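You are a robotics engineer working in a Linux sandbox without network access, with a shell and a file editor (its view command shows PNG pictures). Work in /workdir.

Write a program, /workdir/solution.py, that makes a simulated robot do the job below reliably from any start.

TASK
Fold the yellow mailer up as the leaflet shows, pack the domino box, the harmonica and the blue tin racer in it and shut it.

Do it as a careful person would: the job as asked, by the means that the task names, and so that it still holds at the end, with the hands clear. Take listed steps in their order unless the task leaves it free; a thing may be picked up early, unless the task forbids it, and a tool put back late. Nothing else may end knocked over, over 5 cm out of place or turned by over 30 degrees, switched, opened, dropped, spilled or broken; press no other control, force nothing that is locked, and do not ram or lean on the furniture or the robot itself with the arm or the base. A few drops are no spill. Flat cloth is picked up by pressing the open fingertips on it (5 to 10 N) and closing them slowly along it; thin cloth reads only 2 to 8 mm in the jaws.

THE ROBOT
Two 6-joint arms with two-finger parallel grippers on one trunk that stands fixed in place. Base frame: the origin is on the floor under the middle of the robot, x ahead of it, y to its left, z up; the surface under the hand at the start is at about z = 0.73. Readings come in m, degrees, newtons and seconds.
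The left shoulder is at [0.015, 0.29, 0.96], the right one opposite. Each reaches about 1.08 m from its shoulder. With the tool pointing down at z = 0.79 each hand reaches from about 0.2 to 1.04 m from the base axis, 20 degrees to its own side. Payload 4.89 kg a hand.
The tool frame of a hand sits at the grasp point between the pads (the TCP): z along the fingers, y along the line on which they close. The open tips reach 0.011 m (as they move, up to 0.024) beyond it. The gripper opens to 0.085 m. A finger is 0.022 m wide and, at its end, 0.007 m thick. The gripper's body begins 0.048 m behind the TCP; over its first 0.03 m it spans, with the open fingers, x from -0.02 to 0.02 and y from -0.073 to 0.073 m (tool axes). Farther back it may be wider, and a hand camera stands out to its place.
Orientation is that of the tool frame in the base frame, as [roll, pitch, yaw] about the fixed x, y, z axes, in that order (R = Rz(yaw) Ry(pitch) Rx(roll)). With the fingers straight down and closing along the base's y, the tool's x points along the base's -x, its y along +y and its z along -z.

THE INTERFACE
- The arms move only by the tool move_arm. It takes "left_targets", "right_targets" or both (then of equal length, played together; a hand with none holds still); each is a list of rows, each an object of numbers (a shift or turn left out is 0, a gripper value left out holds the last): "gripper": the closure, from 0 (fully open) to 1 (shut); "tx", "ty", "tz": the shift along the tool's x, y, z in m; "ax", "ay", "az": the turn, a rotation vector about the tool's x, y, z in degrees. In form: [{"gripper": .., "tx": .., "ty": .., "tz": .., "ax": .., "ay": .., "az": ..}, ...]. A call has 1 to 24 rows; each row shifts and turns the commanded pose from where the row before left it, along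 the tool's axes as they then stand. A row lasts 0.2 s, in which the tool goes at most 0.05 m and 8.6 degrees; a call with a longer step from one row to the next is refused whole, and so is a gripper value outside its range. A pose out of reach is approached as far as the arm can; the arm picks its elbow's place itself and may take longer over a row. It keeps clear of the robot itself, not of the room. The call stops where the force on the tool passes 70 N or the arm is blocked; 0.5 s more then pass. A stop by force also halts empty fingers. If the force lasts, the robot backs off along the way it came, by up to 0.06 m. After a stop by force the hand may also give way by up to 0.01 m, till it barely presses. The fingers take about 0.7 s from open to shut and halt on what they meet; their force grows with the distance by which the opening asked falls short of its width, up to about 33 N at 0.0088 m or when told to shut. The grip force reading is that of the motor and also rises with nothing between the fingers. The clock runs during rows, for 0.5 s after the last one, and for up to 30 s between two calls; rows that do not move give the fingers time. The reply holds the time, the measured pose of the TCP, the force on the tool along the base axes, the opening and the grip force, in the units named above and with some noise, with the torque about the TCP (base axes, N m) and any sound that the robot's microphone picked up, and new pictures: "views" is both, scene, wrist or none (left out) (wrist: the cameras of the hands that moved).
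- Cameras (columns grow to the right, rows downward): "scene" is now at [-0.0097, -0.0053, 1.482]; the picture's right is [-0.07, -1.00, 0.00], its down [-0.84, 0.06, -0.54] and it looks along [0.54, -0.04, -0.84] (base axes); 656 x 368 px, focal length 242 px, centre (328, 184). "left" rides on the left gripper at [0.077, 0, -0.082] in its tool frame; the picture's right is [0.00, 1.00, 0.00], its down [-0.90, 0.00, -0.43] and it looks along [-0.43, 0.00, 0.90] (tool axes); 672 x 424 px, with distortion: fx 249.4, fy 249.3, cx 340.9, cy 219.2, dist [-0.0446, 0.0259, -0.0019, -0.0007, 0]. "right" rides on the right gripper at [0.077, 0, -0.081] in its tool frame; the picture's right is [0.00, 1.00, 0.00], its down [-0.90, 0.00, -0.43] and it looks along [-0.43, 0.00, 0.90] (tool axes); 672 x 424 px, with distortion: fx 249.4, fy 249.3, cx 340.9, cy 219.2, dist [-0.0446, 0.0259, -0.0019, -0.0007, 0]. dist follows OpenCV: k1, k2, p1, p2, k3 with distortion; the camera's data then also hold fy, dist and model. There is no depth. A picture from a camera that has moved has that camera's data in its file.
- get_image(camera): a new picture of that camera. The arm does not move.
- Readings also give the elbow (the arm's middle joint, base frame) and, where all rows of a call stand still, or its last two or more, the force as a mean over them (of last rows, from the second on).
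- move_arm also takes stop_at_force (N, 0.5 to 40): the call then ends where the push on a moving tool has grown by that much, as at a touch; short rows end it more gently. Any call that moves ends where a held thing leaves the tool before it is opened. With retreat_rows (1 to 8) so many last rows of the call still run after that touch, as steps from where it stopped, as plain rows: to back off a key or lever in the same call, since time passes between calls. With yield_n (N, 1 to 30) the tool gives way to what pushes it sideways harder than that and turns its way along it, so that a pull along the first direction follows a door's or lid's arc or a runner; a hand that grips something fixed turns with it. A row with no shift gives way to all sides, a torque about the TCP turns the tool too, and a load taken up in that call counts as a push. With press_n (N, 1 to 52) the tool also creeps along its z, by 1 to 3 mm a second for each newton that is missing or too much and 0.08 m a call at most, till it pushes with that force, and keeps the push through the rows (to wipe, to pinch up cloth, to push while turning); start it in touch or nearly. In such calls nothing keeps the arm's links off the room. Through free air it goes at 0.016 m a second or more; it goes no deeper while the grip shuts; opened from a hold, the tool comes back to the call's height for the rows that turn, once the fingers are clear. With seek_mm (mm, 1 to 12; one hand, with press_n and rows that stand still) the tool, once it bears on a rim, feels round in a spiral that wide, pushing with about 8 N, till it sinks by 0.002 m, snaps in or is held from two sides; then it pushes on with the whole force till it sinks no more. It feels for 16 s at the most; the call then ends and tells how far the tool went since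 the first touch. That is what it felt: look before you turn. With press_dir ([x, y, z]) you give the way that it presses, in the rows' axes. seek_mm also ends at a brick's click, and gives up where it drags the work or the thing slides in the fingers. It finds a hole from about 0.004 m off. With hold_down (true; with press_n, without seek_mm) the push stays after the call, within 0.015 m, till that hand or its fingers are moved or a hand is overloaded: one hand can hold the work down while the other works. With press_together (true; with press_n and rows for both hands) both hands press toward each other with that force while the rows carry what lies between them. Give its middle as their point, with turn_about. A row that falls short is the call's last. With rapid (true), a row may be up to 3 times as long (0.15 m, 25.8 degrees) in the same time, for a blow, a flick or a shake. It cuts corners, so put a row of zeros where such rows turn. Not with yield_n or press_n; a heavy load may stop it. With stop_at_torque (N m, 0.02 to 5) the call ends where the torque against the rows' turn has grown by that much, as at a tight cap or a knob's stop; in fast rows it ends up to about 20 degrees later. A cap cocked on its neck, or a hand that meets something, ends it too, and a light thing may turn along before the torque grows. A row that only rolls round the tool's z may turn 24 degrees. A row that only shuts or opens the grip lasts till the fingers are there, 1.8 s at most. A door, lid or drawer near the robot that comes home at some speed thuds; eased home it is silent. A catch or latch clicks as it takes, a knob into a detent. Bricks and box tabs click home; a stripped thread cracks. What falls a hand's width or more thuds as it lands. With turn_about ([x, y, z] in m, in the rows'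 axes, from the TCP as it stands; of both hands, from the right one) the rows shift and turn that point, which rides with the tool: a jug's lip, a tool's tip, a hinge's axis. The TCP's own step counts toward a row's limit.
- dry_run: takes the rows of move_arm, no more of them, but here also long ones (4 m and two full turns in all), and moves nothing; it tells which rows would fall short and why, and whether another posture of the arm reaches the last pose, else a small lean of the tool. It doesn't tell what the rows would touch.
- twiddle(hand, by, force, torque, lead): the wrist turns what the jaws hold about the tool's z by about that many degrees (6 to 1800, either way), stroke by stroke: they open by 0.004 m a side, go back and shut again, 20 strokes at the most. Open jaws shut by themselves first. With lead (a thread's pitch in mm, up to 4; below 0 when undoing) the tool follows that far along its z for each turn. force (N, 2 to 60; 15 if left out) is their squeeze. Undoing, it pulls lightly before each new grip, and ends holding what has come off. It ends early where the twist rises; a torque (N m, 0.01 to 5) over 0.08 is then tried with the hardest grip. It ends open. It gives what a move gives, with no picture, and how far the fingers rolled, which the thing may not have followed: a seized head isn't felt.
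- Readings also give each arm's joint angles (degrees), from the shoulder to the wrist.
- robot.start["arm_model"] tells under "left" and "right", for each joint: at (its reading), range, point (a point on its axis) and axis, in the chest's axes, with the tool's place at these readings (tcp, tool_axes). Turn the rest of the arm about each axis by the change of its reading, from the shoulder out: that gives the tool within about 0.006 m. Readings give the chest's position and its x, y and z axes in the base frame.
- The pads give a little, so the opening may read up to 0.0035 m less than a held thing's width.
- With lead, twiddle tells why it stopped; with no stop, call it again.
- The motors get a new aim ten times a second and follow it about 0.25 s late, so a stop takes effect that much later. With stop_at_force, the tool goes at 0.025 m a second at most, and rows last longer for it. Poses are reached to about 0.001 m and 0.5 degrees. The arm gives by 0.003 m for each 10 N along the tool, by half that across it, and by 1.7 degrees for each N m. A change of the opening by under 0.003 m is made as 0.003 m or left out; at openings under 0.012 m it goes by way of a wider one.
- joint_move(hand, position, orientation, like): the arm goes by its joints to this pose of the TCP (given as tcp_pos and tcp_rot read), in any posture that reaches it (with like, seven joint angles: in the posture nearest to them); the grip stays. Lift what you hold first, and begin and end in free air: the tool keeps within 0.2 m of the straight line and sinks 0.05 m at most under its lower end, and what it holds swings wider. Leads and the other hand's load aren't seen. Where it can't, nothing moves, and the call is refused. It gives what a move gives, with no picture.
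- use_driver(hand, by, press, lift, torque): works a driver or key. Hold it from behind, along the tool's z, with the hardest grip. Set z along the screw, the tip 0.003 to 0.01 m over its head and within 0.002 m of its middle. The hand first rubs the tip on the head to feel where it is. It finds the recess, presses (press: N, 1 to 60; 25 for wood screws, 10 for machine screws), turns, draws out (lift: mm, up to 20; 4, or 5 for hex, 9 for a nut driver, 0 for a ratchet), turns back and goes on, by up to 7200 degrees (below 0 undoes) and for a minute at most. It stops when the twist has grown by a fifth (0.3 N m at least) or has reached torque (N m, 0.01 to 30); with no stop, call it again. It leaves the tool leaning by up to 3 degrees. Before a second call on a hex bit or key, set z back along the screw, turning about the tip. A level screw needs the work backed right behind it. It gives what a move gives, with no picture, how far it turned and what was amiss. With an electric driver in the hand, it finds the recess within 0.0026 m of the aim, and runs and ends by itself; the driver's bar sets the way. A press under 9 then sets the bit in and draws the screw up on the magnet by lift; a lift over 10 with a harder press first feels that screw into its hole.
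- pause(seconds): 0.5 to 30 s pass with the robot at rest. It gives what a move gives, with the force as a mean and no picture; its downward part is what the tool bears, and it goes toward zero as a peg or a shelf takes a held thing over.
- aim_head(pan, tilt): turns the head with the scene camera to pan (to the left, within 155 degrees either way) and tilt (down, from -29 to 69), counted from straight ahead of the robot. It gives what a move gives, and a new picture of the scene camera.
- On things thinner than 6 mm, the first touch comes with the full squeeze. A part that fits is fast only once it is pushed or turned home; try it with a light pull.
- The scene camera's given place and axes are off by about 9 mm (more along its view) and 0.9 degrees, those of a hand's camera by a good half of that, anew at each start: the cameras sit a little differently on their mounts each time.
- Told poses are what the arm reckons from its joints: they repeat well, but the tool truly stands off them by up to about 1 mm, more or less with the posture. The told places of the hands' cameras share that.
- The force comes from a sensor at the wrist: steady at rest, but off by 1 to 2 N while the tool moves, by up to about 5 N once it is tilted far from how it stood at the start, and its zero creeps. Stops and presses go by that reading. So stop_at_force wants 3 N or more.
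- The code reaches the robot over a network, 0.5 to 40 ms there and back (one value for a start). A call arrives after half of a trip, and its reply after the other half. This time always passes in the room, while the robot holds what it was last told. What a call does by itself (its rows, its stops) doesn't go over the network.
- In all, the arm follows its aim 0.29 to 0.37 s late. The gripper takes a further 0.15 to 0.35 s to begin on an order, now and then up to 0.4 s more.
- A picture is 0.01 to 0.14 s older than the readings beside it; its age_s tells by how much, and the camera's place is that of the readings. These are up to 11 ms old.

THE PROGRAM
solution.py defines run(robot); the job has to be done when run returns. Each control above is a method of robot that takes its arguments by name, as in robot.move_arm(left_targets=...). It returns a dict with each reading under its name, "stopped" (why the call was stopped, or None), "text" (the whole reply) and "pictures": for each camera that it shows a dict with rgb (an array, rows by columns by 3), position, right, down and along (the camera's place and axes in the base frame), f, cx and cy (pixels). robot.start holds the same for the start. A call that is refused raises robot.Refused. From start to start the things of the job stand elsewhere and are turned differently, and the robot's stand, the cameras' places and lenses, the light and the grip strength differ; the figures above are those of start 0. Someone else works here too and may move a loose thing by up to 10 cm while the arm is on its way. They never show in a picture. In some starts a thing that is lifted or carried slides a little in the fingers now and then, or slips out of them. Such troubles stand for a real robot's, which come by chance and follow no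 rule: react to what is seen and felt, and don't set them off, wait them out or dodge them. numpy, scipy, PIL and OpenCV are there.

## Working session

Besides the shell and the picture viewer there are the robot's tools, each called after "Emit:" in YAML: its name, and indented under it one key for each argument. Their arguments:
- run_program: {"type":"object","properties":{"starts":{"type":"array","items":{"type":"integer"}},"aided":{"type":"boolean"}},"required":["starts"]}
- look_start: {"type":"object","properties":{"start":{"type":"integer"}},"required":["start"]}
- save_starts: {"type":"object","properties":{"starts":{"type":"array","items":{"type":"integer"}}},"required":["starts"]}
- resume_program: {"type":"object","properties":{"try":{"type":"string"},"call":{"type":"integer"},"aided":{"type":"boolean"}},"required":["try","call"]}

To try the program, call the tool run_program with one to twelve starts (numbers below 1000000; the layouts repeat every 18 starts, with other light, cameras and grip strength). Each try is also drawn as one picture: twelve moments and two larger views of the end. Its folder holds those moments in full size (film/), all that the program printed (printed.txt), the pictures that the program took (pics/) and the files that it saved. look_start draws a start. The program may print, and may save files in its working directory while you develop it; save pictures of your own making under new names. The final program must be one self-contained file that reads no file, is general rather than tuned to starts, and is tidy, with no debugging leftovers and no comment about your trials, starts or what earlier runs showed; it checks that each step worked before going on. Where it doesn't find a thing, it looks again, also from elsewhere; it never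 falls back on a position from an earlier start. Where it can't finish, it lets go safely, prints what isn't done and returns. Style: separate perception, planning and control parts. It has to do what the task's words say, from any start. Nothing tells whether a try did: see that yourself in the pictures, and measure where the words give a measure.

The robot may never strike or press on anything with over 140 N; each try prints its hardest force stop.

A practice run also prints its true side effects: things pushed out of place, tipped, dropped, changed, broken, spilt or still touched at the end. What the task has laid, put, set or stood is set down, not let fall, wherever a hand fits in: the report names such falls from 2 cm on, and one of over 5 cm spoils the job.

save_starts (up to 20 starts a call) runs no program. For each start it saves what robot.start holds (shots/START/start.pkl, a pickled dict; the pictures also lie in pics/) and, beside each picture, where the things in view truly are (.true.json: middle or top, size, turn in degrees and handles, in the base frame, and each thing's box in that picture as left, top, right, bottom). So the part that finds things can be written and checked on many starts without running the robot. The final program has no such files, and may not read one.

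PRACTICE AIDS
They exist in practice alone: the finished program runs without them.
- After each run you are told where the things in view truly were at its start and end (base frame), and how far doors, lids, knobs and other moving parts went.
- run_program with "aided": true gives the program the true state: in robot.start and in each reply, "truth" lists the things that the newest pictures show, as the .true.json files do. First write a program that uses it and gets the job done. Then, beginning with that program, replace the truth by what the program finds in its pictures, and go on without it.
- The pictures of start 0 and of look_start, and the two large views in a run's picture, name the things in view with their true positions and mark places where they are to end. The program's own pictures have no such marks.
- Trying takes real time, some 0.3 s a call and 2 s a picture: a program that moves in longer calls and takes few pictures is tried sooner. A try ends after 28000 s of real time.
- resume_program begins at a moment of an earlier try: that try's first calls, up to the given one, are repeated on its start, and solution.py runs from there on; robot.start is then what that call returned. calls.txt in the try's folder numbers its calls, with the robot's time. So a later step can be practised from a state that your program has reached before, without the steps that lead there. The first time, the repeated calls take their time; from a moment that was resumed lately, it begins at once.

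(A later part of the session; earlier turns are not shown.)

```bash
cd /workdir; sed -n '/^== step 8/,$p' runs/043_start14/log.txt | grep -v 'park\|travel' | cut -c1-165
```

```text
== step 8 packing the harmonica #246
   >> move_arm stops so far: 1, the hardest at 70 N
#247 pack       489 l [-260.     9.9  185.1] e [-0.  -0.1  0.1] 0.2 F [-0.  0. -0.] w0  
   >> move_arm stops so far: 1, the hardest at 70 N
   >> move_arm stops so far: 1, the hardest at 70 N
   >> pause stops so far: 1, the hardest at 70 N
=- #251 see harmo right r140 [339.  246.7   8. ] 38 s0.76 err [ 1.6 -1.2]
   >> move_arm stops so far: 1, the hardest at 70 N
   >> pause stops so far: 1, the hardest at 70 N
=- #254 see harmo right r40 [336.  246.7   8. ] 36 s0.79 err [-0.8  0.6]
   >> move_arm stops so far: 1, the hardest at 70 N
   >> move_arm stops so far: 1, the hardest at 70 N
#256 pick       499 r [336.2 246.9  84.6] e [0.2 0.2 0.9] 0.3 F [0. 0. 0.] w54  
   >> move_arm stops so far: 1, the hardest at 70 N
#257 pick       503 r [335.9 247.   14.8] e [-0.1  0.3  1.1] 0.3 F [ 0. -0.  1.] w54  
   >> move_arm stops so far: 1, the hardest at 70 N
#258 pick       504 r [335.9 247.1  15. ] e [-0.1  0.4  1.3] 0.3 F [1. 0. 1.] w28  
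   >> move_arm stops so far: 1, the hardest at 70 N
#259 pick       506 r [335.9 247.  109.6] e [-0.1  0.3  0.9] 0.2 F [-0.  0. -1.] w28  
   >> move_arm stops so far: 1, the hardest at 70 N
   >> move_arm stops so far: 1, the hardest at 70 N
=- #263 carry at 445,216,-90 moved 1.2 err [0.  1.2] -0.3 bare 0 cpu 0.1 
   >> move_arm stops so far: 1, the hardest at 70 N
#264 stow       511 r [-32.7   2.5  99.2] e [-0.2 -0.5  0.9] 0.1 F [ 0. -1. -0.] w28  
   >> move_arm stops so far: 1, the hardest at 70 N | stopped in row 20 (right hand): the force on the tool changed by as much as was asked; the commanded pose now l
#265 lower      516 r [-53.8   2.5  13.1] e [0. 0. 0.] 0.0 F [-0. -0.  1.] w28 stopped in row 20 (right hand): the force on the tool changed by as mu 
   >> move_arm stops so far: 1, the hardest at 70 N
#266 let_go     517 r [-53.9   2.6  13.2] e [-0.1  0.1  0.1] 0.1 F [-0.  0.  1.] w36  
   >> move_arm stops so far: 1, the hardest at 70 N
#267 let_go     519 r [-26.6   3.2 119.6] e [ 0.4  0.8 -0.2] 0.1 F [-0.  0.  0.] w36  
   >> move_arm stops so far: 1, the hardest at 70 N
   >> pause stops so far: 1, the hardest at 70 N
=- #270 see harmo right r90 [-52.   -6.7   2.2] 90 s0.93 err [-10.2  -2. ]
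   >> move_arm stops so far: 1, the hardest at 70 N
#271 pack       523 l [-260.1    9.6  185.4] e [-0.1 -0.4  0.4] 0.3 F [-0.  0. -0.] w0  
   >> move_arm stops so far: 1, the hardest at 70 N
   >> pause stops so far: 1, the hardest at 70 N
=- #274 see harmo right r90 [-52.   -6.7   2.2] 90 s0.92 err [-10.2  -2. ]
   >> move_arm stops so far: 1, the hardest at 70 N
   >> move_arm stops so far: 1, the hardest at 70 N
#276 pick       527 r [-38.8  -6.3  79. ] e [-0.3  0.5 -0.2] 0.3 F [-0. -0.  1.] w42  
   >> move_arm stops so far: 1, the hardest at 70 N
#277 pick       530 r [-51.8  -6.3  10.3] e [-0.8  0.4  0. ] 0.3 F [ 1. -0.  0.] w42  
   >> move_arm stops so far: 1, the hardest at 70 N
#278 pick       532 r [-51.8  -6.2  10.7] e [-0.7  0.5  0.4] 0.3 F [1. 0. 2.] w30  
   >> move_arm stops so far: 1, the hardest at 70 N
#279 pick       534 r [-34.   -6.5 103.6] e [ 0.1  0.4 -0.2] 0.3 F [ 0.  0. -0.] w29  
   >> move_arm stops so far: 1, the hardest at 70 N
=- #282 carry at 445,216,-90 moved 0.5 err [0.5 1.2] -0.3 bare 0 cpu 0.1 
   >> move_arm stops so far: 1, the hardest at 70 N
#283 stow       535 r [-32.3   3.8  98.9] e [0.1 0.8 0.5] 0.1 F [ 0. -0. -0.] w29  
   >> move_arm stops so far: 1, the hardest at 70 N | stopped in row 8 (right hand): the force on the tool changed by as much as was asked; the commanded pose now li
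#284 lower      537 r [-39.3   4.   71.9] e [0. 0. 0.] 0.0 F [-0.  0. -1.] w28 stopped in row 8 (right hand): the force on the tool changed by as muc 
   >> move_arm stops so far: 1, the hardest at 70 N
#285 stow       538 r [-32.4   2.8  98.8] e [-0.  -0.2  0.4] 0.2 F [-0.  0. -1.] w28  
   >> move_arm stops so far: 1, the hardest at 70 N
#286 stow       539 r [-32.5   9.4  98.3] e [-0.  -0.6 -0.1] 0.1 F [-0. -0. -1.] w28  
   >> move_arm stops so far: 1, the hardest at 70 N | stopped in row 8 (right hand): the force on the tool changed by as much as was asked; the commanded pose now li
#287 lower      541 r [-40.3   9.4  70.2] e [0. 0. 0.] 0.0 F [ 0. -0. -0.] w28 stopped in row 8 (right hand): the force on the tool changed by as muc 
   >> move_arm stops so far: 1, the hardest at 70 N
#288 stow       542 r [-31.9  10.5  98.2] e [ 0.6  0.5 -0.2] 0.4 F [ 0.  0. -1.] w28  
   >> move_arm stops so far: 1, the hardest at 70 N
#289 stow       543 r [-32.4  -3.8  97.8] e [ 0.   0.2 -0.6] 0.3 F [ 0.  0. -1.] w28  
   >> move_arm stops so far: 1, the hardest at 70 N | stopped in row 18 (right hand): the force on the tool changed by as much as was asked; the commanded pose now l
#290 lower      547 r [-51.9  -4.3  18.7] e [0. 0. 0.] 0.0 F [ 1.  0. -0.] w28 stopped in row 18 (right hand): the force on the tool changed by as mu 
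   >> move_arm stops so far: 1, the hardest at 70 N | stopped in row 3 (right hand): the force on the tool changed by as much as was asked; the commanded pose now li
#291 stow       549 r [-52.3  -4.1  17.3] e [0. 0. 0.] 0.0 F [-0. -0. -1.] w28 stopped in row 3 (right hand): the force on the tool changed by as muc 
   >> move_arm stops so far: 1, the hardest at 70 N
#292 let_go     550 r [-52.5  -3.8  17.7] e [-0.2  0.3  0.4] 0.0 F [ 0. -0. -0.] w36  
   >> move_arm stops so far: 1, the hardest at 70 N
#293 let_go     552 r [-24.8  -3.8 123.9] e [ 0.8  0.1 -0.1] 0.1 F [-0.  0. -0.] w36  
   >> move_arm stops so far: 1, the hardest at 70 N
   >> pause stops so far: 1, the hardest at 70 N
=- #296 see harmo right r90 [-51.    0.3   2.2] -88 s0.91 err [-6.2 -1.4]
   >> move_arm stops so far: 1, the hardest at 70 N
#297 pack       556 l [-259.8    9.8  185.4] e [ 0.2 -0.2  0.4] 0.3 F [0. 0. 0.] w0  
   >> move_arm stops so far: 1, the hardest at 70 N
   >> pause stops so far: 1, the hardest at 70 N
=- #300 see harmo right r90 [-52.    0.3   2.2] -88 s0.90 err [-6.2 -0.4]
   >> move_arm stops so far: 1, the hardest at 70 N
   >> move_arm stops so far: 1, the hardest at 70 N
#302 pick       560 r [-39.8   1.3  79.5] e [0.4 0.6 0.4] 0.3 F [0. 0. 0.] w42  
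   >> move_arm stops so far: 1, the hardest at 70 N
#303 pick       563 r [-51.2   0.8  10.4] e [-0.1  0.4  0.4] 0.3 F [0. 1. 0.] w42  
   >> move_arm stops so far: 1, the hardest at 70 N
#304 pick       565 r [-51.1   0.8  10.8] e [-0.   0.4  0.8] 0.4 F [1. 1. 1.] w30  
   >> move_arm stops so far: 1, the hardest at 70 N
#305 pick       567 r [-35.4   0.6 104.6] e [ 1.  -0.2  0.8] 0.3 F [ 0.  1. -1.] w29  
   >> move_arm stops so far: 1, the hardest at 70 N
=- #308 carry at 452,219,-93 moved 13.8 err [1.  1.5] 0.4 bare 0 cpu 0.1 
   >> move_arm stops so far: 1, the hardest at 70 N
#309 stow       568 r [-31.8   3.3  98.7] e [0.6 0.3 0.3] 0.4 F [ 1. -0. -1.] w29  
   >> move_arm stops so far: 1, the hardest at 70 N | stopped in row 20 (right hand): the force on the tool changed by as much as was asked; the commanded pose now l
#310 lower      573 r [-54.6   3.2  13.3] e [0. 0. 0.] 0.0 F [-0.  0.  1.] w29 stopped in row 20 (right hand): the force on the tool changed by as mu 
   >> move_arm stops so far: 1, the hardest at 70 N
#311 let_go     574 r [-54.2   3.1  13.2] e [ 0.3 -0.1 -0.1] 0.5 F [ 0. -0.  0.] w37  
   >> move_arm stops so far: 1, the hardest at 70 N
#312 let_go     576 r [-26.2   2.6 119.4] e [ 0.4 -0.8 -0.2] 0.4 F [-0.  1.  0.] w37  
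   >> move_arm stops so far: 1, the hardest at 70 N
   >> pause stops so far: 1, the hardest at 70 N
=- #315 see harmo right r90 [-51.   -2.    2.2] 89 s0.90 err [-11.4  -1.7]
== step 9 packing the racer #315
   >> move_arm stops so far: 1, the hardest at 70 N
#316 pack       580 l [-259.7    9.8  184.9] e [ 0.3 -0.2 -0.1] 0.2 F [ 0.  0. -0.] w0  
   >> move_arm stops so far: 1, the hardest at 70 N
   >> move_arm stops so far: 1, the hardest at 70 N
   >> pause stops so far: 1, the hardest at 70 N
=- #320 see racer right r140 [369.3 192.7   8. ] 29 s0.83 err [-1.8 -1.4]
   >> move_arm stops so far: 1, the hardest at 70 N
   >> pause stops so far: 1, the hardest at 70 N
=- #323 see racer right r40 [368.3 192.7   8. ] 29 s0.84 err [-2.7 -0.9]
   >> move_arm stops so far: 1, the hardest at 70 N
   >> move_arm stops so far: 1, the hardest at 70 N
#325 pick       589 r [368.4 191.6  86.8] e [ 0.1 -1.1  2.9] 0.4 F [-0.  0. -0.] w63  
   >> move_arm stops so far: 1, the hardest at 70 N
#326 pick       593 r [369.3 191.7  16.7] e [ 1.  -1.   2.8] 0.3 F [0. 1. 0.] w63  
   >> move_arm stops so far: 1, the hardest at 70 N
#327 pick       594 r [369.3 191.8  16.8] e [ 1.  -0.9  2.9] 0.3 F [0. 1. 0.] w24  
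   >> move_arm stops so far: 1, the hardest at 70 N
#328 pick       596 r [368.3 191.4 112.5] e [-0.  -1.2  3.6] 0.3 F [-0.  1. -2.] w24  
   >> move_arm stops so far: 1, the hardest at 70 N
   >> move_arm stops so far: 1, the hardest at 70 N
=- #332 carry at 451,219,-93 moved 0.6 err [0.9 1.6] 0.1 bare 0 cpu 0.1 
   >> move_arm stops so far: 1, the hardest at 70 N
#333 stow       601 r [34.8  2.6 99.1] e [-0.6 -0.4  0.6] 0.4 F [ 0.  1. -1.] w24  
   >> move_arm stops so far: 1, the hardest at 70 N | stopped in row 19 (right hand): the force on the tool changed by as much as was asked; the commanded pose now l
#334 lower      605 r [53.3  3.7 17.8] e [0. 0. 0.] 0.0 F [0. 1. 1.] w24 stopped in row 19 (right hand): the force on the tool changed by as mu 
   >> move_arm stops so far: 1, the hardest at 70 N | stopped in row 3 (right hand): the force on the tool changed by as much as was asked; the commanded pose now li
#335 stow       606 r [53.1  3.1 17.7] e [0. 0. 0.] 0.0 F [-0.  1.  1.] w24 stopped in row 3 (right hand): the force on the tool changed by as muc 
   >> move_arm stops so far: 1, the hardest at 70 N
#336 let_go     608 r [53.1  3.1 17.7] e [-0. -0.  0.] 0.0 F [0. 1. 0.] w32  
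   >> move_arm stops so far: 1, the hardest at 70 N
#337 let_go     610 r [ 28.6   2.9 125.3] e [-0.7  0.1  0.2] 0.0 F [-0.  1. -1.] w32  
   >> move_arm stops so far: 1, the hardest at 70 N
   >> pause stops so far: 1, the hardest at 70 N
=- #340 see racer right r90 [53.9  4.   2.2] 89 s0.81 err [-1.4 -1.1]
== step 10 packing the domino box #340
   >> move_arm stops so far: 1, the hardest at 70 N
#341 pack       614 l [-259.4   10.2  184.8] e [ 0.6  0.2 -0.2] 0.2 F [-0.  0. -0.] w0  
   >> move_arm stops so far: 1, the hardest at 70 N
   >> move_arm stops so far: 1, the hardest at 70 N
   >> pause stops so far: 1, the hardest at 70 N
=- #345 see domin right r140 [422.1 117.8   8. ] 37 s0.92 err [-0.6 -0.8]
   >> move_arm stops so far: 1, the hardest at 70 N
   >> pause stops so far: 1, the hardest at 70 N
=- #348 see domin right r40 [421.2 117.8   8. ] 39 s0.91 err [-1.4 -0.2]
   >> move_arm stops so far: 1, the hardest at 70 N
   >> move_arm stops so far: 1, the hardest at 70 N
#350 pick       624 r [420.8 117.3  80.7] e [-0.4 -0.5 -0.2] 0.2 F [0. 1. 0.] w76  
   >> move_arm stops so far: 1, the hardest at 70 N
#351 pick       627 r [420.5 117.7  11. ] e [-0.6 -0.1  0.1] 0.2 F [0. 1. 0.] w76  
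   >> move_arm stops so far: 1, the hardest at 70 N
#352 pick       629 r [420.5 117.8  11.2] e [-0.6  0.   0.3] 0.2 F [0. 1. 0.] w50  
   >> move_arm stops so far: 1, the hardest at 70 N
#353 pick       631 r [420.6 118.  106.5] e [-0.5  0.2  0.6] 0.2 F [ 0.  0. -1.] w50  
   >> move_arm stops so far: 1, the hardest at 70 N
   >> move_arm stops so far: 1, the hardest at 70 N
=- #357 carry at 452,219,-93 moved 0.4 err [0.7 1.4] 0.2 bare 0 cpu 0.1 
   >> move_arm stops so far: 1, the hardest at 70 N
#358 stow       636 r [-2.4  3.  94.9] e [-0.4 -0.  -0.2] 0.1 F [ 1.  1. -1.] w50  
   >> move_arm stops so far: 1, the hardest at 70 N | stopped in row 20 (right hand): the force on the tool changed by as much as was asked; the commanded pose now l
#359 lower      640 r [-1.7  2.3  6.1] e [0. 0. 0.] 0.0 F [0. 1. 1.] w50 stopped in row 20 (right hand): the force on the tool changed by as mu 
   >> move_arm stops so far: 1, the hardest at 70 N
#360 let_go     642 r [-1.7  2.3  6.2] e [0.  0.  0.1] 0.0 F [0. 1. 1.] w58  
   >> move_arm stops so far: 1, the hardest at 70 N
#361 let_go     644 r [ -1.5   2.7 115.9] e [ 0.4  0.1 -0.2] 0.1 F [ 1.  1. -1.] w58  
   >> move_arm stops so far: 1, the hardest at 70 N
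   >> pause stops so far: 1, the hardest at 70 N
=- #364 see domin right r90 [-1.2  2.9  2.2] -89 s0.92 err [-1.3 -0.3]
== step 11 the right wing #364
   >> move_arm stops so far: 1, the hardest at 70 N
   >> move_arm stops so far: 1, the hardest at 70 N
== #369 wing at 451,219,-93 moved 0.9 err [0.8 2.3] 0.2 bare 0 cpu 0.2 lid=-43/-43
   >> move_arm stops so far: 1, the hardest at 70 N
#370 hold       654 l [-175.6  -24.6  155.8] e [0.1 0.4 0. ] 0.3 F [0. 1. 0.] w0  
   >> move_arm stops so far: 1, the hardest at 70 N
#371 feel       659 l [-107.5  -25.    75.4] e [0.5 0.  0.3] 0.2 F [ 0. -0.  0.] w0  
   >> move_arm stops so far: 1, the hardest at 70 N
#372 hold       660 l [-107.1  -24.3   63.3] e [-0.5  0.7  3.8] 0.4 F [-2.  1. 13.] w0  
   >> move_arm stops so far: 1, the hardest at 70 N
#373 hold       662 l [-108.4  -23.6   62.3] e [-2.3  1.1  7.6] 0.7 F [-6. -4. 23.] w0  
   >> move_arm stops so far: 1, the hardest at 70 N
#374 hold       662 l [-108.6  -23.6   62.1] e [-2.   2.3  8.8] 0.8 F [-6.  0. 26.] w0  
FAILED #374 the right wing the holding hand did not find the card where it should be
   >> move_arm stops so far: 1, the hardest at 70 N
#375 withdraw   663 r [185.2  40.6 184.8] e [ 0.  -0.2  0.2] 0.0 F [-0. -0. -0.] w0  
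   >> move_arm stops so far: 1, the hardest at 70 N
#376 withdraw   664 l [-108.   -23.6   61.9] e [ 0.8 -0.1  0.1] 0.1 F [-1. -1.  2.] w0  
   >> move_arm stops so far: 1, the hardest at 70 N
#377 withdraw   666 l [-136.3  -24.6  160.4] e [ 0.7 -0.7  0.4] 0.3 F [-0.  0.  0.] w0  
   >> move_arm stops so far: 1, the hardest at 70 N
== #381 wing_is_in at 451,217,-93 moved 2.9 err [0.5 2.2] -0.2 bare 0 cpu 0.3 lid=-43/-43 win+=-1/-1
== #384 wing at 451,217,-93 moved 0.1 err [0.5 2.3] -0.2 bare 0 cpu 0.2 lid=-43/-43
   >> move_arm stops so far: 1, the hardest at 70 N
#385 hold       674 l [-175.   -25.8  155.3] e [ 0.7 -0.8 -0.4] 0.4 F [-0.  1.  0.] w0  
   >> move_arm stops so far: 1, the hardest at 70 N
#386 feel       679 l [-107.2  -26.3   75.3] e [ 0.8 -1.3  0.3] 0.4 F [-0. -0. -0.] w0  
   >> move_arm stops so far: 1, the hardest at 70 N
#387 hold       680 l [-106.9  -25.2   63.1] e [-0.3 -0.2  3.7] 0.5 F [-3. -2. 13.] w0  
   >> move_arm stops so far: 1, the hardest at 70 N
#388 hold       681 l [-108.6  -24.9   62. ] e [-2.2  0.8  7.2] 0.8 F [-5. -2. 24.] w0  
   >> move_arm stops so far: 1, the hardest at 70 N
#389 hold       682 l [-108.7  -25.    61.7] e [-2.1  1.2  8.3] 0.9 F [-5.  0. 26.] w0  
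FAILED #389 the right wing the holding hand did not find the card where it should be
   >> move_arm stops so far: 1, the hardest at 70 N
#390 withdraw   683 r [183.1  39.2 184.8] e [0. 0. 0.] 0.0 F [ 1. -0. -0.] w0  
   >> move_arm stops so far: 1, the hardest at 70 N
#391 withdraw   684 l [-108.3  -25.3   61.8] e [ 0.7 -0.4  0.2] 0.3 F [-0. -0.  0.] w0  
   >> move_arm stops so far: 1, the hardest at 70 N
#392 withdraw   686 l [-136.9  -25.5  160.1] e [ 0.3 -0.5  0.1] 0.4 F [ 0.  0. -0.] w0  
   >> move_arm stops so far: 1, the hardest at 70 N
== #396 wing_is_in at 451,214,-92 moved 3.0 err [0.2 2. ] 0.5 bare 0 cpu 0.3 lid=-43/-43 win+=-1/-1
== #399 wing at 451,214,-92 moved 0.0 err [0.2 2. ] 0.5 bare 0 cpu 0.2 lid=-43/-43
   >> move_arm stops so far: 1, the hardest at 70 N
#400 hold       694 l [-175.4  -24.9  156.4] e [0.4 0.1 0.6] 0.2 F [1. 1. 1.] w0  
   >> move_arm stops so far: 1, the hardest at 70 N
#401 feel       699 l [-108.6  -25.3   74.7] e [-0.6 -0.3 -0.4] 0.4 F [-0. -0.  0.] w0  
   >> move_arm stops so far: 1, the hardest at 70 N
#402 hold       700 l [-108.5  -25.1   62.3] e [-1.9 -0.1  2.8] 0.4 F [-3. -2. 12.] w0  
   >> move_arm stops so far: 1, the hardest at 70 N
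#403 hold       701 l [-110.   -24.8   61.2] e [-3.7  0.7  6.7] 0.8 F [-6. -2. 23.] w0  
   >> move_arm stops so far: 1, the hardest at 70 N
#404 hold       702 l [-110.2  -24.8   60.7] e [-3.4  1.2  7.8] 1.0 F [-7. -0. 28.] w0  
FAILED #404 the right wing the holding hand did not find the card where it should be
   >> move_arm stops so far: 1, the hardest at 70 N
#405 withdraw   703 r [181.3  37.4 185.9] e [ 0.2  0.1 -0.1] 0.0 F [ 1. -0.  0.] w0  
   >> move_arm stops so far: 1, the hardest at 70 N
#406 withdraw   704 l [-111.   -24.6   60.5] e [-0.8  0.2 -0.1] 0.3 F [-1. -1.  4.] w0  
   >> move_arm stops so far: 1, the hardest at 70 N
#407 withdraw   706 l [-138.8  -25.3  159.3] e [-0.3 -0.4 -0.7] 0.3 F [-0.  0.  0.] w0  
   >> move_arm stops so far: 1, the hardest at 70 N
== #411 wing_is_in at 451,214,-93 moved 0.2 err [0.1 1.9] 0.5 bare 0 cpu 0.3 lid=-43/-43 win+=-1/-1
== #414 wing at 451,214,-93 moved 0.1 err [0.  1.9] 0.5 bare 0 cpu 0.2 lid=-43/-43
   >> move_arm stops so far: 1, the hardest at 70 N
#415 hold       714 l [-175.8  -24.9  155.4] e [-0.1  0.1 -0.3] 0.1 F [0. 1. 0.] w0  
   >> move_arm stops so far: 1, the hardest at 70 N
#416 feel       719 l [-107.   -25.4   74.5] e [ 1.  -0.4 -0.6] 0.1 F [-0. -0.  0.] w0  
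   >> move_arm stops so far: 1, the hardest at 70 N
#417 hold       720 l [-107.3  -24.8   63.3] e [-0.7  0.2  3.9] 0.4 F [-3. -2. 14.] w0  
   >> move_arm stops so far: 1, the hardest at 70 N
#418 hold       721 l [-108.4  -24.7   62.3] e [-2.   1.   7.1] 0.8 F [-5. -2. 24.] w0  
   >> move_arm stops so far: 1, the hardest at 70 N
#419 hold       722 l [-108.6  -24.6   62.1] e [-1.9  1.8  8.2] 0.9 F [-6. -1. 26.] w0  
=- #421 hold_down at 451,213,-92 moved 1.9 err [-1.1  1.8] 0.1 bare 0 cpu 0.1 
   >> move_arm stops so far: 1, the hardest at 70 N
#422 fold_wing  725 r [167.9 100.8 163.7] e [0.5 0.1 0.8] 0.2 F [ 1. -2.  2.] w85  
   >> move_arm stops so far: 1, the hardest at 70 N
#423 fold_wing  726 r [116.4  98.5 121.8] e [-0.3  0.1 -0.4] 0.1 F [-0.  0. -0.] w85  
   >> move_arm stops so far: 1, the hardest at 70 N
#424 pinch      729 r [116.3  97.8 121.7] e [-0.4 -0.6 -0.6] 0.2 F [0. 0. 0.] w3  win+=27
   >> move_arm stops so far: 1, the hardest at 70 N
#425 fold_wing  733 r [ 68.8  79.6 134.7] e [0.8 3.1 2.9] 2.3 F [14.  5.  7.] w3  back=91 lid=-27 win+=147
   >> pause stops so far: 1, the hardest at 70 N
   >> move_arm stops so far: 1, the hardest at 70 N
#427 fold_wing  744 r [ 93.2  77.2 135.8] e [ 1.2  1.2 -0.5] 0.6 F [ 5.  3. -3.] w3  lid=-35 win+=90
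   >> move_arm stops so far: 1, the hardest at 70 N
#428 fold_wing  746 r [ 93.4  76.7 136. ] e [ 1.4  0.8 -0.2] 0.8 F [-0.  1. -2.] w50  lid=-40 win+=87
   >> move_arm stops so far: 1, the hardest at 70 N
#429 fold_wing  747 r [ 91.6  43.7 197.6] e [-0.4 -0.1 -0.8] 0.1 F [ 1.  1. -2.] w50  
   >> move_arm stops so far: 1, the hardest at 70 N
#430 unhold     749 l [-176.9  -24.4  152.5] e [ 1.1 -0.5 -0.2] 0.2 F [ 0. -0.  0.] w0  
   >> move_arm stops so far: 1, the hardest at 70 N
   >> move_arm stops so far: 1, the hardest at 70 N
== #435 wing_is_in at 450,211,-92 moved 2.5 err [0.2 1.8] 0.5 bare 0 cpu 0.4 lid=-37/-40 win+=87/87
== step 12 the left wing #435
== #438 wing at 450,211,-92 moved 0.1 err [0.3 1.8] 0.4 bare 0 cpu 0.2 lid=-37/-40
   >> move_arm stops so far: 1, the hardest at 70 N
#439 hold       759 r [-175.5  -25.4  155.7] e [ 0.3 -0.4 -0.1] 0.1 F [ 0. -1.  1.] w0  
   >> move_arm stops so far: 1, the hardest at 70 N
#440 feel       764 r [-107.5  -24.6   75.1] e [ 0.5  0.4 -0. ] 0.1 F [-1. -0.  0.] w0  
   >> move_arm stops so far: 1, the hardest at 70 N
#441 hold       765 r [-106.3  -24.6   64.6] e [0.3 0.4 5.2] 0.4 F [-4. -2. 13.] w0  
   >> move_arm stops so far: 1, the hardest at 70 N
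#442 hold       766 r [-106.3  -24.6   64.3] e [0.3 1.1 9.5] 1.0 F [-5. -2. 23.] w0  
   >> move_arm stops so far: 1, the hardest at 70 N
#443 hold       767 r [-106.4  -24.4   64.1] e [ 0.6  2.  10.9] 1.1 F [-5. -1. 25.] w0  
=- #445 hold_down at 450,212,-93 moved 1.4 err [1.2 1.7] 0.7 bare 0 cpu 0.1 
   >> move_arm stops so far: 1, the hardest at 70 N
#446 fold_wing  770 l [167.9  91.1 166.2] e [ 0.5 -0.2  0. ] 0.5 F [-0.  1.  0.] w85  
   >> move_arm stops so far: 1, the hardest at 70 N
#447 fold_wing  772 l [116.   93.1 126. ] e [-0.7  0.1  0.5] 0.3 F [0. 0. 0.] w85  
   >> move_arm stops so far: 1, the hardest at 70 N
#448 pinch      774 l [116.5  92.7 125.6] e [-0.2 -0.2  0.1] 0.3 F [1. 0. 0.] w3  win-=27
   >> move_arm stops so far: 1, the hardest at 70 N
#449 fold_wing  778 l [ 70.8  78.4 135.3] e [2.8 2.  3.4] 1.9 F [14.  1.  9.] w3  win-=146 lid=-26
   >> pause stops so far: 1, the hardest at 70 N
   >> move_arm stops so far: 1, the hardest at 70 N
#451 fold_wing  789 l [ 94.   73.9 137.4] e [2.  1.2 0.6] 0.8 F [5. 3. 1.] w3  win-=90 lid=-32
   >> move_arm stops so far: 1, the hardest at 70 N
#452 fold_wing  792 l [ 93.7  73.5 137.9] e [1.7 0.8 1.1] 1.1 F [-0. -0.  1.] w50  win-=87 lid=-40
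   >> move_arm stops so far: 1, the hardest at 70 N
#453 fold_wing  792 l [ 92.2  37.6 198.3] e [ 0.2 -0.   0.9] 0.2 F [-0. -0.  1.] w50  
   >> move_arm stops so far: 1, the hardest at 70 N
#454 unhold     794 r [-174.9  -23.7  154.5] e [1.2 0.7 0.1] 0.1 F [ 0.  0. -0.] w0  
   >> move_arm stops so far: 1, the hardest at 70 N
   >> move_arm stops so far: 1, the hardest at 70 N
== #459 wing_is_in at 450,216,-93 moved 3.5 err [0.6 1.6] 0.8 bare 0 cpu 0.3 lid=-37/-40 win-=90/87
== step 13 the tuck flap #459
   >> move_arm stops so far: 1, the hardest at 70 N
#460 hold       804 r [-175.3  -25.1  155.8] e [ 0.4 -0.1  0. ] 0.6 F [-0. -1.  1.] w0  
   >> move_arm stops so far: 1, the hardest at 70 N
#461 feel       809 r [-108.8  -26.    73.5] e [-0.8 -1.  -1.5] 0.4 F [ 0. -1.  1.] w0  
   >> move_arm stops so far: 1, the hardest at 70 N
#462 hold       810 r [-108.   -25.5   63.7] e [-1.4 -0.5  4.2] 0.5 F [-2. -2. 12.] w0  
   >> move_arm stops so far: 1, the hardest at 70 N
#463 hold       811 r [-107.9  -25.5   63.5] e [-1.8  0.1  8.9] 1.0 F [-5. -3. 23.] w0  
   >> move_arm stops so far: 1, the hardest at 70 N
#464 hold       812 r [-108.2  -25.6   63.1] e [-1.7  0.7 10.2] 1.1 F [-6. -3. 25.] w0  
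   >> move_arm stops so far: 1, the hardest at 70 N
#465 hold       813 r [-108.7  -25.6   62.8] e [-1.7  1.6 10.8] 1.2 F [-6. -1. 26.] w0  
=- #467 hold_down at 451,216,-93 moved 1.3 err [1.4 1.5] 1.1 bare 0 cpu 0.1 
   >> move_arm stops so far: 1, the hardest at 70 N
#468 fold_tuck  817 l [ 19.5 153.9 248. ] e [-0.5  0.3 -0.6] 0.4 F [ 0. -0. -1.] w81  
   >> move_arm stops so far: 1, the hardest at 70 N
#469 fold_tuck  818 l [ 20.  142.5 190. ] e [0.  0.1 0.3] 0.2 F [-0. -0.  0.] w81  
   >> move_arm stops so far: 1, the hardest at 70 N
#470 pinch      820 l [ 20.2 142.3 188.6] e [ 0.2 -0.1 -1. ] 0.3 F [ 0. -2.  1.] w3  lid=-36 flap=25
   >> move_arm stops so far: 1, the hardest at 70 N
#471 fold_tuck  823 l [ 20.9 129.1 164.6] e [0.9 1.  3.5] 0.7 F [4. 3. 9.] w3  lid=-47 flap=101
   >> pause stops so far: 1, the hardest at 70 N
   >> move_arm stops so far: 1, the hardest at 70 N
#473 fold_tuck  828 l [ 21.  135.2 181.4] e [ 1.   0.1 -1.1] 0.5 F [ 1. -1.  2.] w3  lid=-43 flap=59
   >> move_arm stops so far: 1, the hardest at 70 N
#474 fold_tuck  830 l [ 20.2 135.3 181.9] e [ 0.2  0.2 -0.6] 0.1 F [-1. -0.  2.] w50  flap=56
   >> move_arm stops so far: 1, the hardest at 70 N
#475 fold_tuck  831 l [ 20.3 117.6 244.3] e [ 0.3  0.9 -0.5] 0.1 F [-1.  0.  2.] w50  
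   >> move_arm stops so far: 1, the hardest at 70 N
#476 unhold     832 r [-177.   -28.   142.3] e [-0.6 -0.7 -1.4] 0.3 F [ 1. -1. -1.] w0  
   >> move_arm stops so far: 1, the hardest at 70 N
   >> move_arm stops so far: 1, the hardest at 70 N
== #481 tuck_is_in at 451,221,-95 moved 7.7 err [0.3 1.5] 0.6 bare 0 cpu 0.3 lid=-40/-42 flap=60/56
== step 14 shutting the lid #481
   >> move_arm stops so far: 1, the hardest at 70 N
#482 hold       844 r [-176.3  -24.5  155.7] e [-0.6  0.5 -0.1] 0.3 F [ 1. -1.  2.] w0  
   >> move_arm stops so far: 1, the hardest at 70 N
#483 feel       848 r [-108.6  -24.7   75. ] e [-0.6  0.3 -0. ] 0.3 F [-1.  0. -0.] w0  
   >> move_arm stops so far: 1, the hardest at 70 N
#484 hold       850 r [-107.4  -24.4   63.9] e [-0.7  0.6  4.5] 0.1 F [-4. -2. 11.] w0  
   >> move_arm stops so far: 1, the hardest at 70 N
#485 hold       851 r [-107.8  -24.4   63.3] e [-1.   1.2  9. ] 0.6 F [-4. -1. 20.] w0  
   >> move_arm stops so far: 1, the hardest at 70 N
#486 hold       852 r [-107.9  -24.3   63. ] e [-1.1  1.7 11.2] 0.9 F [-5. -2. 25.] w0  
=- #488 hold_down at 450,222,-95 moved 1.6 err [1.2 1.7] 1.0 bare 0 cpu 0.1 
   >> move_arm stops so far: 1, the hardest at 70 N
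#489 shut_lid   856 l [ 19.8 105.3 156.4] e [-0.2 -0.5  1.1] 0.1 F [ 1. -0. -2.] w85  
   >> move_arm stops so far: 1, the hardest at 70 N
#490 shut_lid   859 l [ 20.1 -21.3 165.3] e [ 0.1  0.7 -0.3] 0.1 F [-0.  1.  1.] w85  lid=28
   >> move_arm stops so far: 1, the hardest at 70 N
#491 shut_lid   861 l [ 20.   -1.2 161.8] e [ 0.   0.9 -0.3] 0.1 F [1. 0. 0.] w50  
   >> move_arm stops so far: 1, the hardest at 70 N
   >> move_arm stops so far: 1, the hardest at 70 N
#493 shut_lid   868 l [ 20.2 -28.3  82.8] e [ 0.2 -0.9  0.1] 0.2 F [-2. -5.  5.] w51  win-=89 lid=69 flap=104 win+=89
   >> move_arm stops so far: 1, the hardest at 70 N
#494 shut_lid   869 l [ 20.  -39.6  67. ] e [ 0.   0.3 -0. ] 0.0 F [-2. -1.  3.] w85  
   >> move_arm stops so far: 1, the hardest at 70 N
#495 press_lid  870 l [ 19.5 -48.3  63.6] e [-0.5  1.1  0.3] 0.5 F [-1.  2.  6.] w85  lid=72
   >> move_arm stops so far: 1, the hardest at 70 N
#496 press_lid  871 l [ 19.6 -52.5  57.4] e [-0.4 -0.   0.4] 0.2 F [-2. -1.  6.] w85  lid=78 flap=99
   >> move_arm stops so far: 1, the hardest at 70 N
#497 press_lid  872 l [ 19.6 -54.6  50.4] e [-0.4 -0.  -0.2] 0.4 F [-3.  0.  5.] w85  lid=85 flap=94
   >> move_arm stops so far: 1, the hardest at 70 N
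#498 press_lid  873 l [ 19.7 -55.8  45. ] e [-0.3 -0.1  0.8] 0.2 F [-1. -1.  5.] w85  lid=90 flap=89
   >> pause stops so far: 1, the hardest at 70 N
   >> move_arm stops so far: 1, the hardest at 70 N
#500 press_lid  880 l [ 19.5 -55.9  64.2] e [-0.5 -0.2 -0. ] 0.1 F [-1. -0.  2.] w85  
   >> move_arm stops so far: 1, the hardest at 70 N
#501 press_lid  881 l [ 19.8 -56.5 154. ] e [-0.2 -0.7 -0.2] 0.1 F [-1. -1.  2.] w85  
   >> move_arm stops so far: 1, the hardest at 70 N
#502 unhold     883 r [-176.6  -21.4  154.7] e [0.5 1.1 0.4] 0.2 F [ 0.  0. -1.] w0  
   >> move_arm stops so far: 1, the hardest at 70 N
   >> move_arm stops so far: 1, the hardest at 70 N
== #507 is_shut at 452,223,-95 moved 2.2 err [1.  1.2] -0.3 bare 88 cpu 2.3 lid=183/91 flap=90/89 win+=90/89 win-=90/89
```

```bash
cd /workdir; ls; wc -l src/*.py; cat mk.sh res.sh; cat src/y_dev.py src/z_run.py
```

```text
__pycache__
last.sh
lib0.py
lib1.py
log.txt
mk.sh
pics
res.sh
runs
shots
solution.py
src
src_v1
start0
tmp
   90 src/a_base.py
   77 src/b_model.py
  208 src/c_see.py
   83 src/c_things.py
  276 src/d_plan.py
  152 src/e_control.py
  288 src/f_moves.py
  347 src/g_job.py
   77 src/y_dev.py
    4 src/z_run.py
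 1602 total
#!/bin/bash
# usage: mk.sh < run-function
cd /workdir; cat src/[a-y]_*.py - > solution.py; python3 -m py_compile solution.py
#!/bin/bash
# usage: res.sh RUN CALL FIRST LAST   (stdin: optional def f(j))
cd /workdir; H=$(python3 - <<P
import pickle,zlib
print(zlib.compress(open('runs/$1/state%03d.pkl'%int('$2'),'rb').read(),9).hex())
P
)
{ echo f=None; cat; echo; echo "run=dev($3,$4,($2,'$H'),f)"; } | ./mk.sh


np.set_printoptions(precision=1,suppress=True,linewidth=200)
import inspect,pickle,time,zlib
def _things(r):
    t=r.get('truth',[]); return t['things'] if isinstance(t,dict) else t
def _key(n):
    w=n[14:].split(); s={'left':-1,'right':1}.get(w[0]); n=' '.join(w[1:] if s else w)
    return {'front wall':'front','back wall':'back','lid':'lid','tuck flap':'flap','front ear':('ear',s,-1),'back ear':('ear',s,1),'outer wall':('outer',s),'wall top':('top',s),'inner wall':('inner',s),'lid wing':('wing',s)}[n]
def _ab(k): return k if isinstance(k,str) else k[0][:3]+''.join('-+'[x>0] for x in k[1:])
class D:
    log=open('log.txt','w'); T={}; ang={}; calls=0; rig=None; looks=[]; job=None; pics=[]
def note(*a): print(*a,file=D.log,flush=True)
class Spy:
    def __init__(s,r): s.r=r; s.start=r.start; s.Refused=r.Refused
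    def __getattr__(s,n):
        def f(**k):
            r=getattr(s.r,n)(**k); D.calls+=1
            ex=[l for l in r.get('text','').split('\n') if l.strip() and not re.match(r'(clock|left_|right_|chest |head pan|truth|left joints allow|right joints allow)',l)]
            if ex and n!='get_image': note('   >>',n,' | '.join(ex)[:400])
            for x in _things(r):
                D.T[x['name']]=x
                if 'now' in x: D.ang[_key(x['name'])]=x['now']
            return r
        return f
_go=Hand.go
def go(s,*a,**k):
    tag=[f.function for f in inspect.stack(0)[1:5] if f.function not in('go','fly','grip')][0]; old=dict(D.ang)
    try: return _go(s,*a,**k)
    finally:
        (p,R),(c,C)=s.pose(),s.aim(); r=s.rig.reply
        note(f"#{D.calls} {tag[:10]:10s} {r['clock']:.0f} {s.name[0]}",p,'e',p-c,'%.1f'%np.linalg.norm(turn_between(R,C)),'F',s.force().round(0),'w%.0f'%s.opening(),(r['stopped'] or '')[:70],' '.join(f'{_ab(k)}={v:.0f}' for k,v in D.ang.items() if abs(v-old.get(k,0))>1.5))
Hand.go=go
def true_frame():
    m=D.T.get('yellow mailer')
    return m and Frame(*(1000*np.array(m['centre'][:2])),m['yaw'])
_look=Eyes.look
def look(s,*c):
    v=_look(s,*c); D.pics=[dict(camera=x.camera,rgb=np.uint8(x.rgb),position=x.position/1000,right=x.axes[0],down=x.axes[1],along=x.axes[2],f=x.focal[0],fy=x.focal[1],cx=x.centre[0],cy=x.centre[1],dist=x.distortion) for x in v]
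    j=D.job; f=j.rig.frame; t=true_frame()
    pickle.dump(dict(pics=D.pics,tag=[x.function for x in inspect.stack(0)[1:5]],mounts={k:m.copy() for k,m in s.mounts.items()},frame=(*f.origin[:2],f.yaw),angles=dict(j.angles),true=t and (*t.origin[:2],t.yaw),true_angles=dict(D.ang),things=dict(D.T)),open(f'look{D.calls:03d}.pkl','wb'))
    return v
Eyes.look=look
def state(j):
    f=j.rig.frame; pickle.dump(dict(frame=(*f.origin[:2],f.yaw),angles=j.angles,mounts=j.eyes.mounts,room=j.room and {k:np.uint8(np.clip(v,0,120)) if v.ndim==2 else v for k,v in j.room.__dict__.items()},sight={k:(*v.origin[:2],v.yaw,v.origin[2]) for k,v in j.sightings.items()}),open(f'state{D.calls:03d}.pkl','wb'))
_recognise=recognise
def recognise(views,frame,angles,states,creases):
    t0=time.process_time(); f,a=_recognise(views,frame,angles,states,creases); t=true_frame(); m=misfit(views,f,a); st=[x.function for x in inspect.stack(0)[1:4]]
    note(f"{'==' if st[0]=='inspect' else '=-'} #{D.calls} {st[1]} at {f.origin[0]:.0f},{f.origin[1]:.0f},{f.yaw:.0f} moved {f.gap(frame):.1f}",*(('err',f.from_base(t.origin)[:2],'%.1f'%(t.yaw-f.yaw)) if t else ()),'bare %.0f cpu %.1f'%(m[0],time.process_time()-t0),' '.join(f"{_ab(k)}={v:.0f}/{D.ang.get(k,np.nan):.0f}" for k,v in a.items() if st[0]=='inspect' and (angles.get(k)!=v or abs(v-D.ang.get(k,v))>8)))
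    return f,a
_find=find_thing
def find_thing(view,thing,centre,radius,allowed=None):
    P=_find(view,thing,centre,radius,allowed); x=D.T.get({'racer':'blue tin racer'}.get(thing.name,thing.name))
    note(f'=- #{D.calls} see {thing.name[:5]} {view.camera} r{radius}',*(('none',) if P is None else (D.job.rig.frame.from_base(P.origin),'%.0f s%.2f'%(wrap(P.yaw-D.job.rig.frame.yaw,180),spot(view,thing,P.origin,1,1,[P.yaw])[1]),*(('err',Frame(*1000*np.array(x['centre'][:2]),x['yaw']).from_base(P.origin)[:2]) if x else ()))))
    return P
_guarded=Job.guarded
def guarded(s,text,action):
    def a():
        try: return action()
        except Failed as e: note(f'FAILED #{D.calls}',text,e); raise
    return _guarded(s,text,a)
Job.guarded=guarded
_carry=Job.carry_out
def carry_out(s,text,*a):
    D.step+=1
    if not D.first<=D.step<=D.last: return True
    state(s); note(f'== step {D.step} {text} #{D.calls}'); return _carry(s,text,*a)
Job.carry_out=carry_out
def dev(first=0,last=99,resume=None,then=None):
    def run(robot):
        j=D.job=Job(Spy(robot)); D.step,D.first,D.last=-1,first,last
        if resume:
            s=pickle.loads(zlib.decompress(bytes.fromhex(resume[1]))); D.calls=resume[0]; j.rig.frame=Frame(*s['frame']); j.angles=s['angles']; j.eyes.mounts=s['mounts']; j.sightings={k:Frame(*v) for k,v in s.get('sight',{}).items()}
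            j.room=Room.__new__(Room); j.room.__dict__={k:np.float32(v) for k,v in s['room'].items()}
        j.run()
        if then: then(j)
    return run


def run(robot):
    Job(robot).run()
```

```bash
cd /workdir; cat src/a_base.py src/b_model.py
```

```text
"""Folds a roll-end mailer, packs three things in it and shuts it.

Lengths are in mm and angles in degrees. The mailer's frame has its origin on the table under the middle of the
box's floor, U to the right, V toward the lid and W up. A hand's pose is that of the tip of its shut fingers.
"""
import re
from collections import namedtuple
from contextlib import suppress
from functools import partial

import cv2
import numpy as np
from scipy.ndimage import map_coordinates
from scipy.optimize import least_squares
from scipy.spatial.transform import Rotation

U, V, W = np.eye(3)
HANDS = {-1: 'left', 1: 'right'}
TABLE = 730.0
TIP = 24.0


class Failed(Exception):
    """A step did not come off."""


class OutOfReach(Failed):
    """An arm could not take a pose."""


# ---------------------------------------------------------------- geometry

def sind(a):
    return np.sin(np.radians(a))


def cosd(a):
    return np.cos(np.radians(a))


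def vec(*values):
    return np.array(values, float)


def unit(v):
    return np.asarray(v, float) / np.linalg.norm(v)


def turn(axis, angle):
    return Rotation.from_rotvec(np.asarray(axis, float) * angle, degrees=True).as_matrix()


def turn_between(a, b):
    """The rotation vector, in the axes of a, that takes orientation a to b."""
    return Rotation.from_matrix(a.T @ b).as_rotvec(degrees=True)


def bearing(v):
    return np.degrees(np.arctan2(v[1], v[0]))


def wrap(angle, period=360):
    return (angle + period / 2) % period - period / 2


def lean(tilt, toward, camera):
    """A hand that points down, its body tilted to the bearing toward and its camera at the bearing camera."""
    x = vec(cosd(camera), sind(camera), 0)
    return turn([-sind(toward), cosd(toward), 0], tilt) @ np.column_stack([x, np.cross(-W, x), -W])


class Frame:
    """An upright frame on the table."""

    def __init__(self, x, y, yaw, z=TABLE):
        self.origin, self.yaw, self.axes = vec(x, y, z), yaw, turn(W, yaw)

    def to_base(self, p):
        return np.asarray(p, float) @ self.axes.T + self.origin

    def from_base(self, p):
        return (np.asarray(p, float) - self.origin) @ self.axes

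    def gap(self, other):
        """How far apart two frames put a point 10 cm from the origin, at the most."""
        return np.linalg.norm(self.origin - other.origin) + 100 * abs(sind(self.yaw - other.yaw))

    def moved(self, du, dv, dyaw=0.0, dw=0.0):
        x, y, z = self.to_base([du, dv, dw])
        return Frame(x, y, self.yaw + dyaw, z)


# ---------------------------------------------------------------- the mailer

MAT, CARD = -0.3, 2.5
HINGE = vec(0, 61.5, 66)
LID, RIM = 119.7, 67.3


def mirrored(half):
    return [*half, *[(-u, v) for u, v in half[::-1]]]


def cut_panels():
    """Each panel of the blank by name: its parent, the way from its crease to its edge, the crease's place, its outline."""
    panels = {
        'floor': (None, V, 0, mirrored([(103.2, -61.5), (103.2, 61.5)])),
        'front': ('floor', -V, 61.5, mirrored([(101, -61.5), (101, -126.3), (11, -126.3), (8, -119.3), (3, -116.7)])),
        'back': ('floor', V, 61.5, mirrored([(101, 61.5), (101, 126.3)])),
        'lid': ('back', V, 126.3, mirrored([(92, 126.3), (92, 246)])),
        'flap': ('lid', V, 246, mirrored([(88, 246), (88, 282), (86.3, 290.4), (81.6, 297.6), (74.4, 302.3), (66, 304)]))}
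    for side in (-1, 1):
        def add(name, parent, crease, outline):
            panels[name] = (parent, U * side, crease, [(u * side, v) for u, v in outline])

        for end, wall in ((-1, 'front'), (1, 'back')):
            outline = [(100, 64.5), (158.5, 64.5), (158.5, 107.3), (135, 121.2), (100, 124)]
            add(('ear', side, end), wall, 100, [(u, v * end) for u, v in outline])
        add(('outer', side), 'floor', 103.2, [(103.2, -63), (168.2, -63), (168.2, 63), (103.2, 63)])
        add(('top', side), ('outer', side), 168.2, [(168.2, -58.5), (175.3, -58.5), (175.3, 58.5), (168.2, 58.5)])
        half = [(175.3, 58.5), (239, 56), (239, 46), (241.6, 44), (241.6, 23), (238.8, 21)]
        add(('inner', side), ('top', side), 175.3, [*half, *[(u, -v) for u, v in half[::-1]]])
        add(('wing', side), 'lid', 92, [(92, 128), (102, 130), (120, 141), (134, 156), (148, 178), (148, 219), (92, 239)])
    return panels


PANELS = cut_panels()


def placements(angles):
    """The rotation and shift that take each panel from the flat blank to where the creases' angles put it."""
    placed = {None: (np.eye(3), W * (MAT + CARD / 2))}
    for name, (parent, out, crease, _) in PANELS.items():
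        (R, shift), fold = placed[parent], turn(np.cross(out, W), angles.get(name, 0))
        placed[name] = R @ fold, shift + R @ (out - fold @ out) * crease
    return placed


def spread(outline):
    """Points along a panel's outline with the outward normals there, and points all over the panel."""
    corners, points, normals = np.array(outline, np.float32), [], []
    winding = np.sign(cv2.contourArea(corners, True))
    for a, b in zip(corners, np.roll(corners, -1, 0)):
        count = max(1, int(np.linalg.norm(b - a) / 5))
        points += [(*(a + (b - a) * (k + 0.5) / count), 0) for k in range(count)]
        normals += [np.cross(unit([*(b - a), 0]), W) * winding] * count
    grid = [(u, v, 0) for u in range(-240, 241, 20) for v in range(-110, 301, 20)
            if cv2.pointPolygonTest(corners, (u, v), True) > 5]
    return np.array(points), np.array(normals), np.array(grid, float).reshape(-1, 3)


SPREADS = {name: spread(panel[3]) for name, panel in PANELS.items()}


class Shape:
    """The mailer with its creases at given angles, in its own frame."""

    def __init__(self, angles):
        self.angles, edge, outward, faces, inside, self.slabs = angles, [], [], [], [], []
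        for name, (R, shift) in list(placements(angles).items())[1:]:
            points, normals, grid = SPREADS[name]
            edge.append(points @ R.T + shift)
            outward.append(normals @ R.T)
            faces.append(np.tile(R[:, 2], (len(points), 1)))
            inside.append(grid @ R.T + shift)
            self.slabs.append(np.array(PANELS[name][3]) @ R[:, :2].T + shift)
        self.edge, self.outward, self.faces, self.inside = map(np.vstack, (edge, outward, faces, inside))
```

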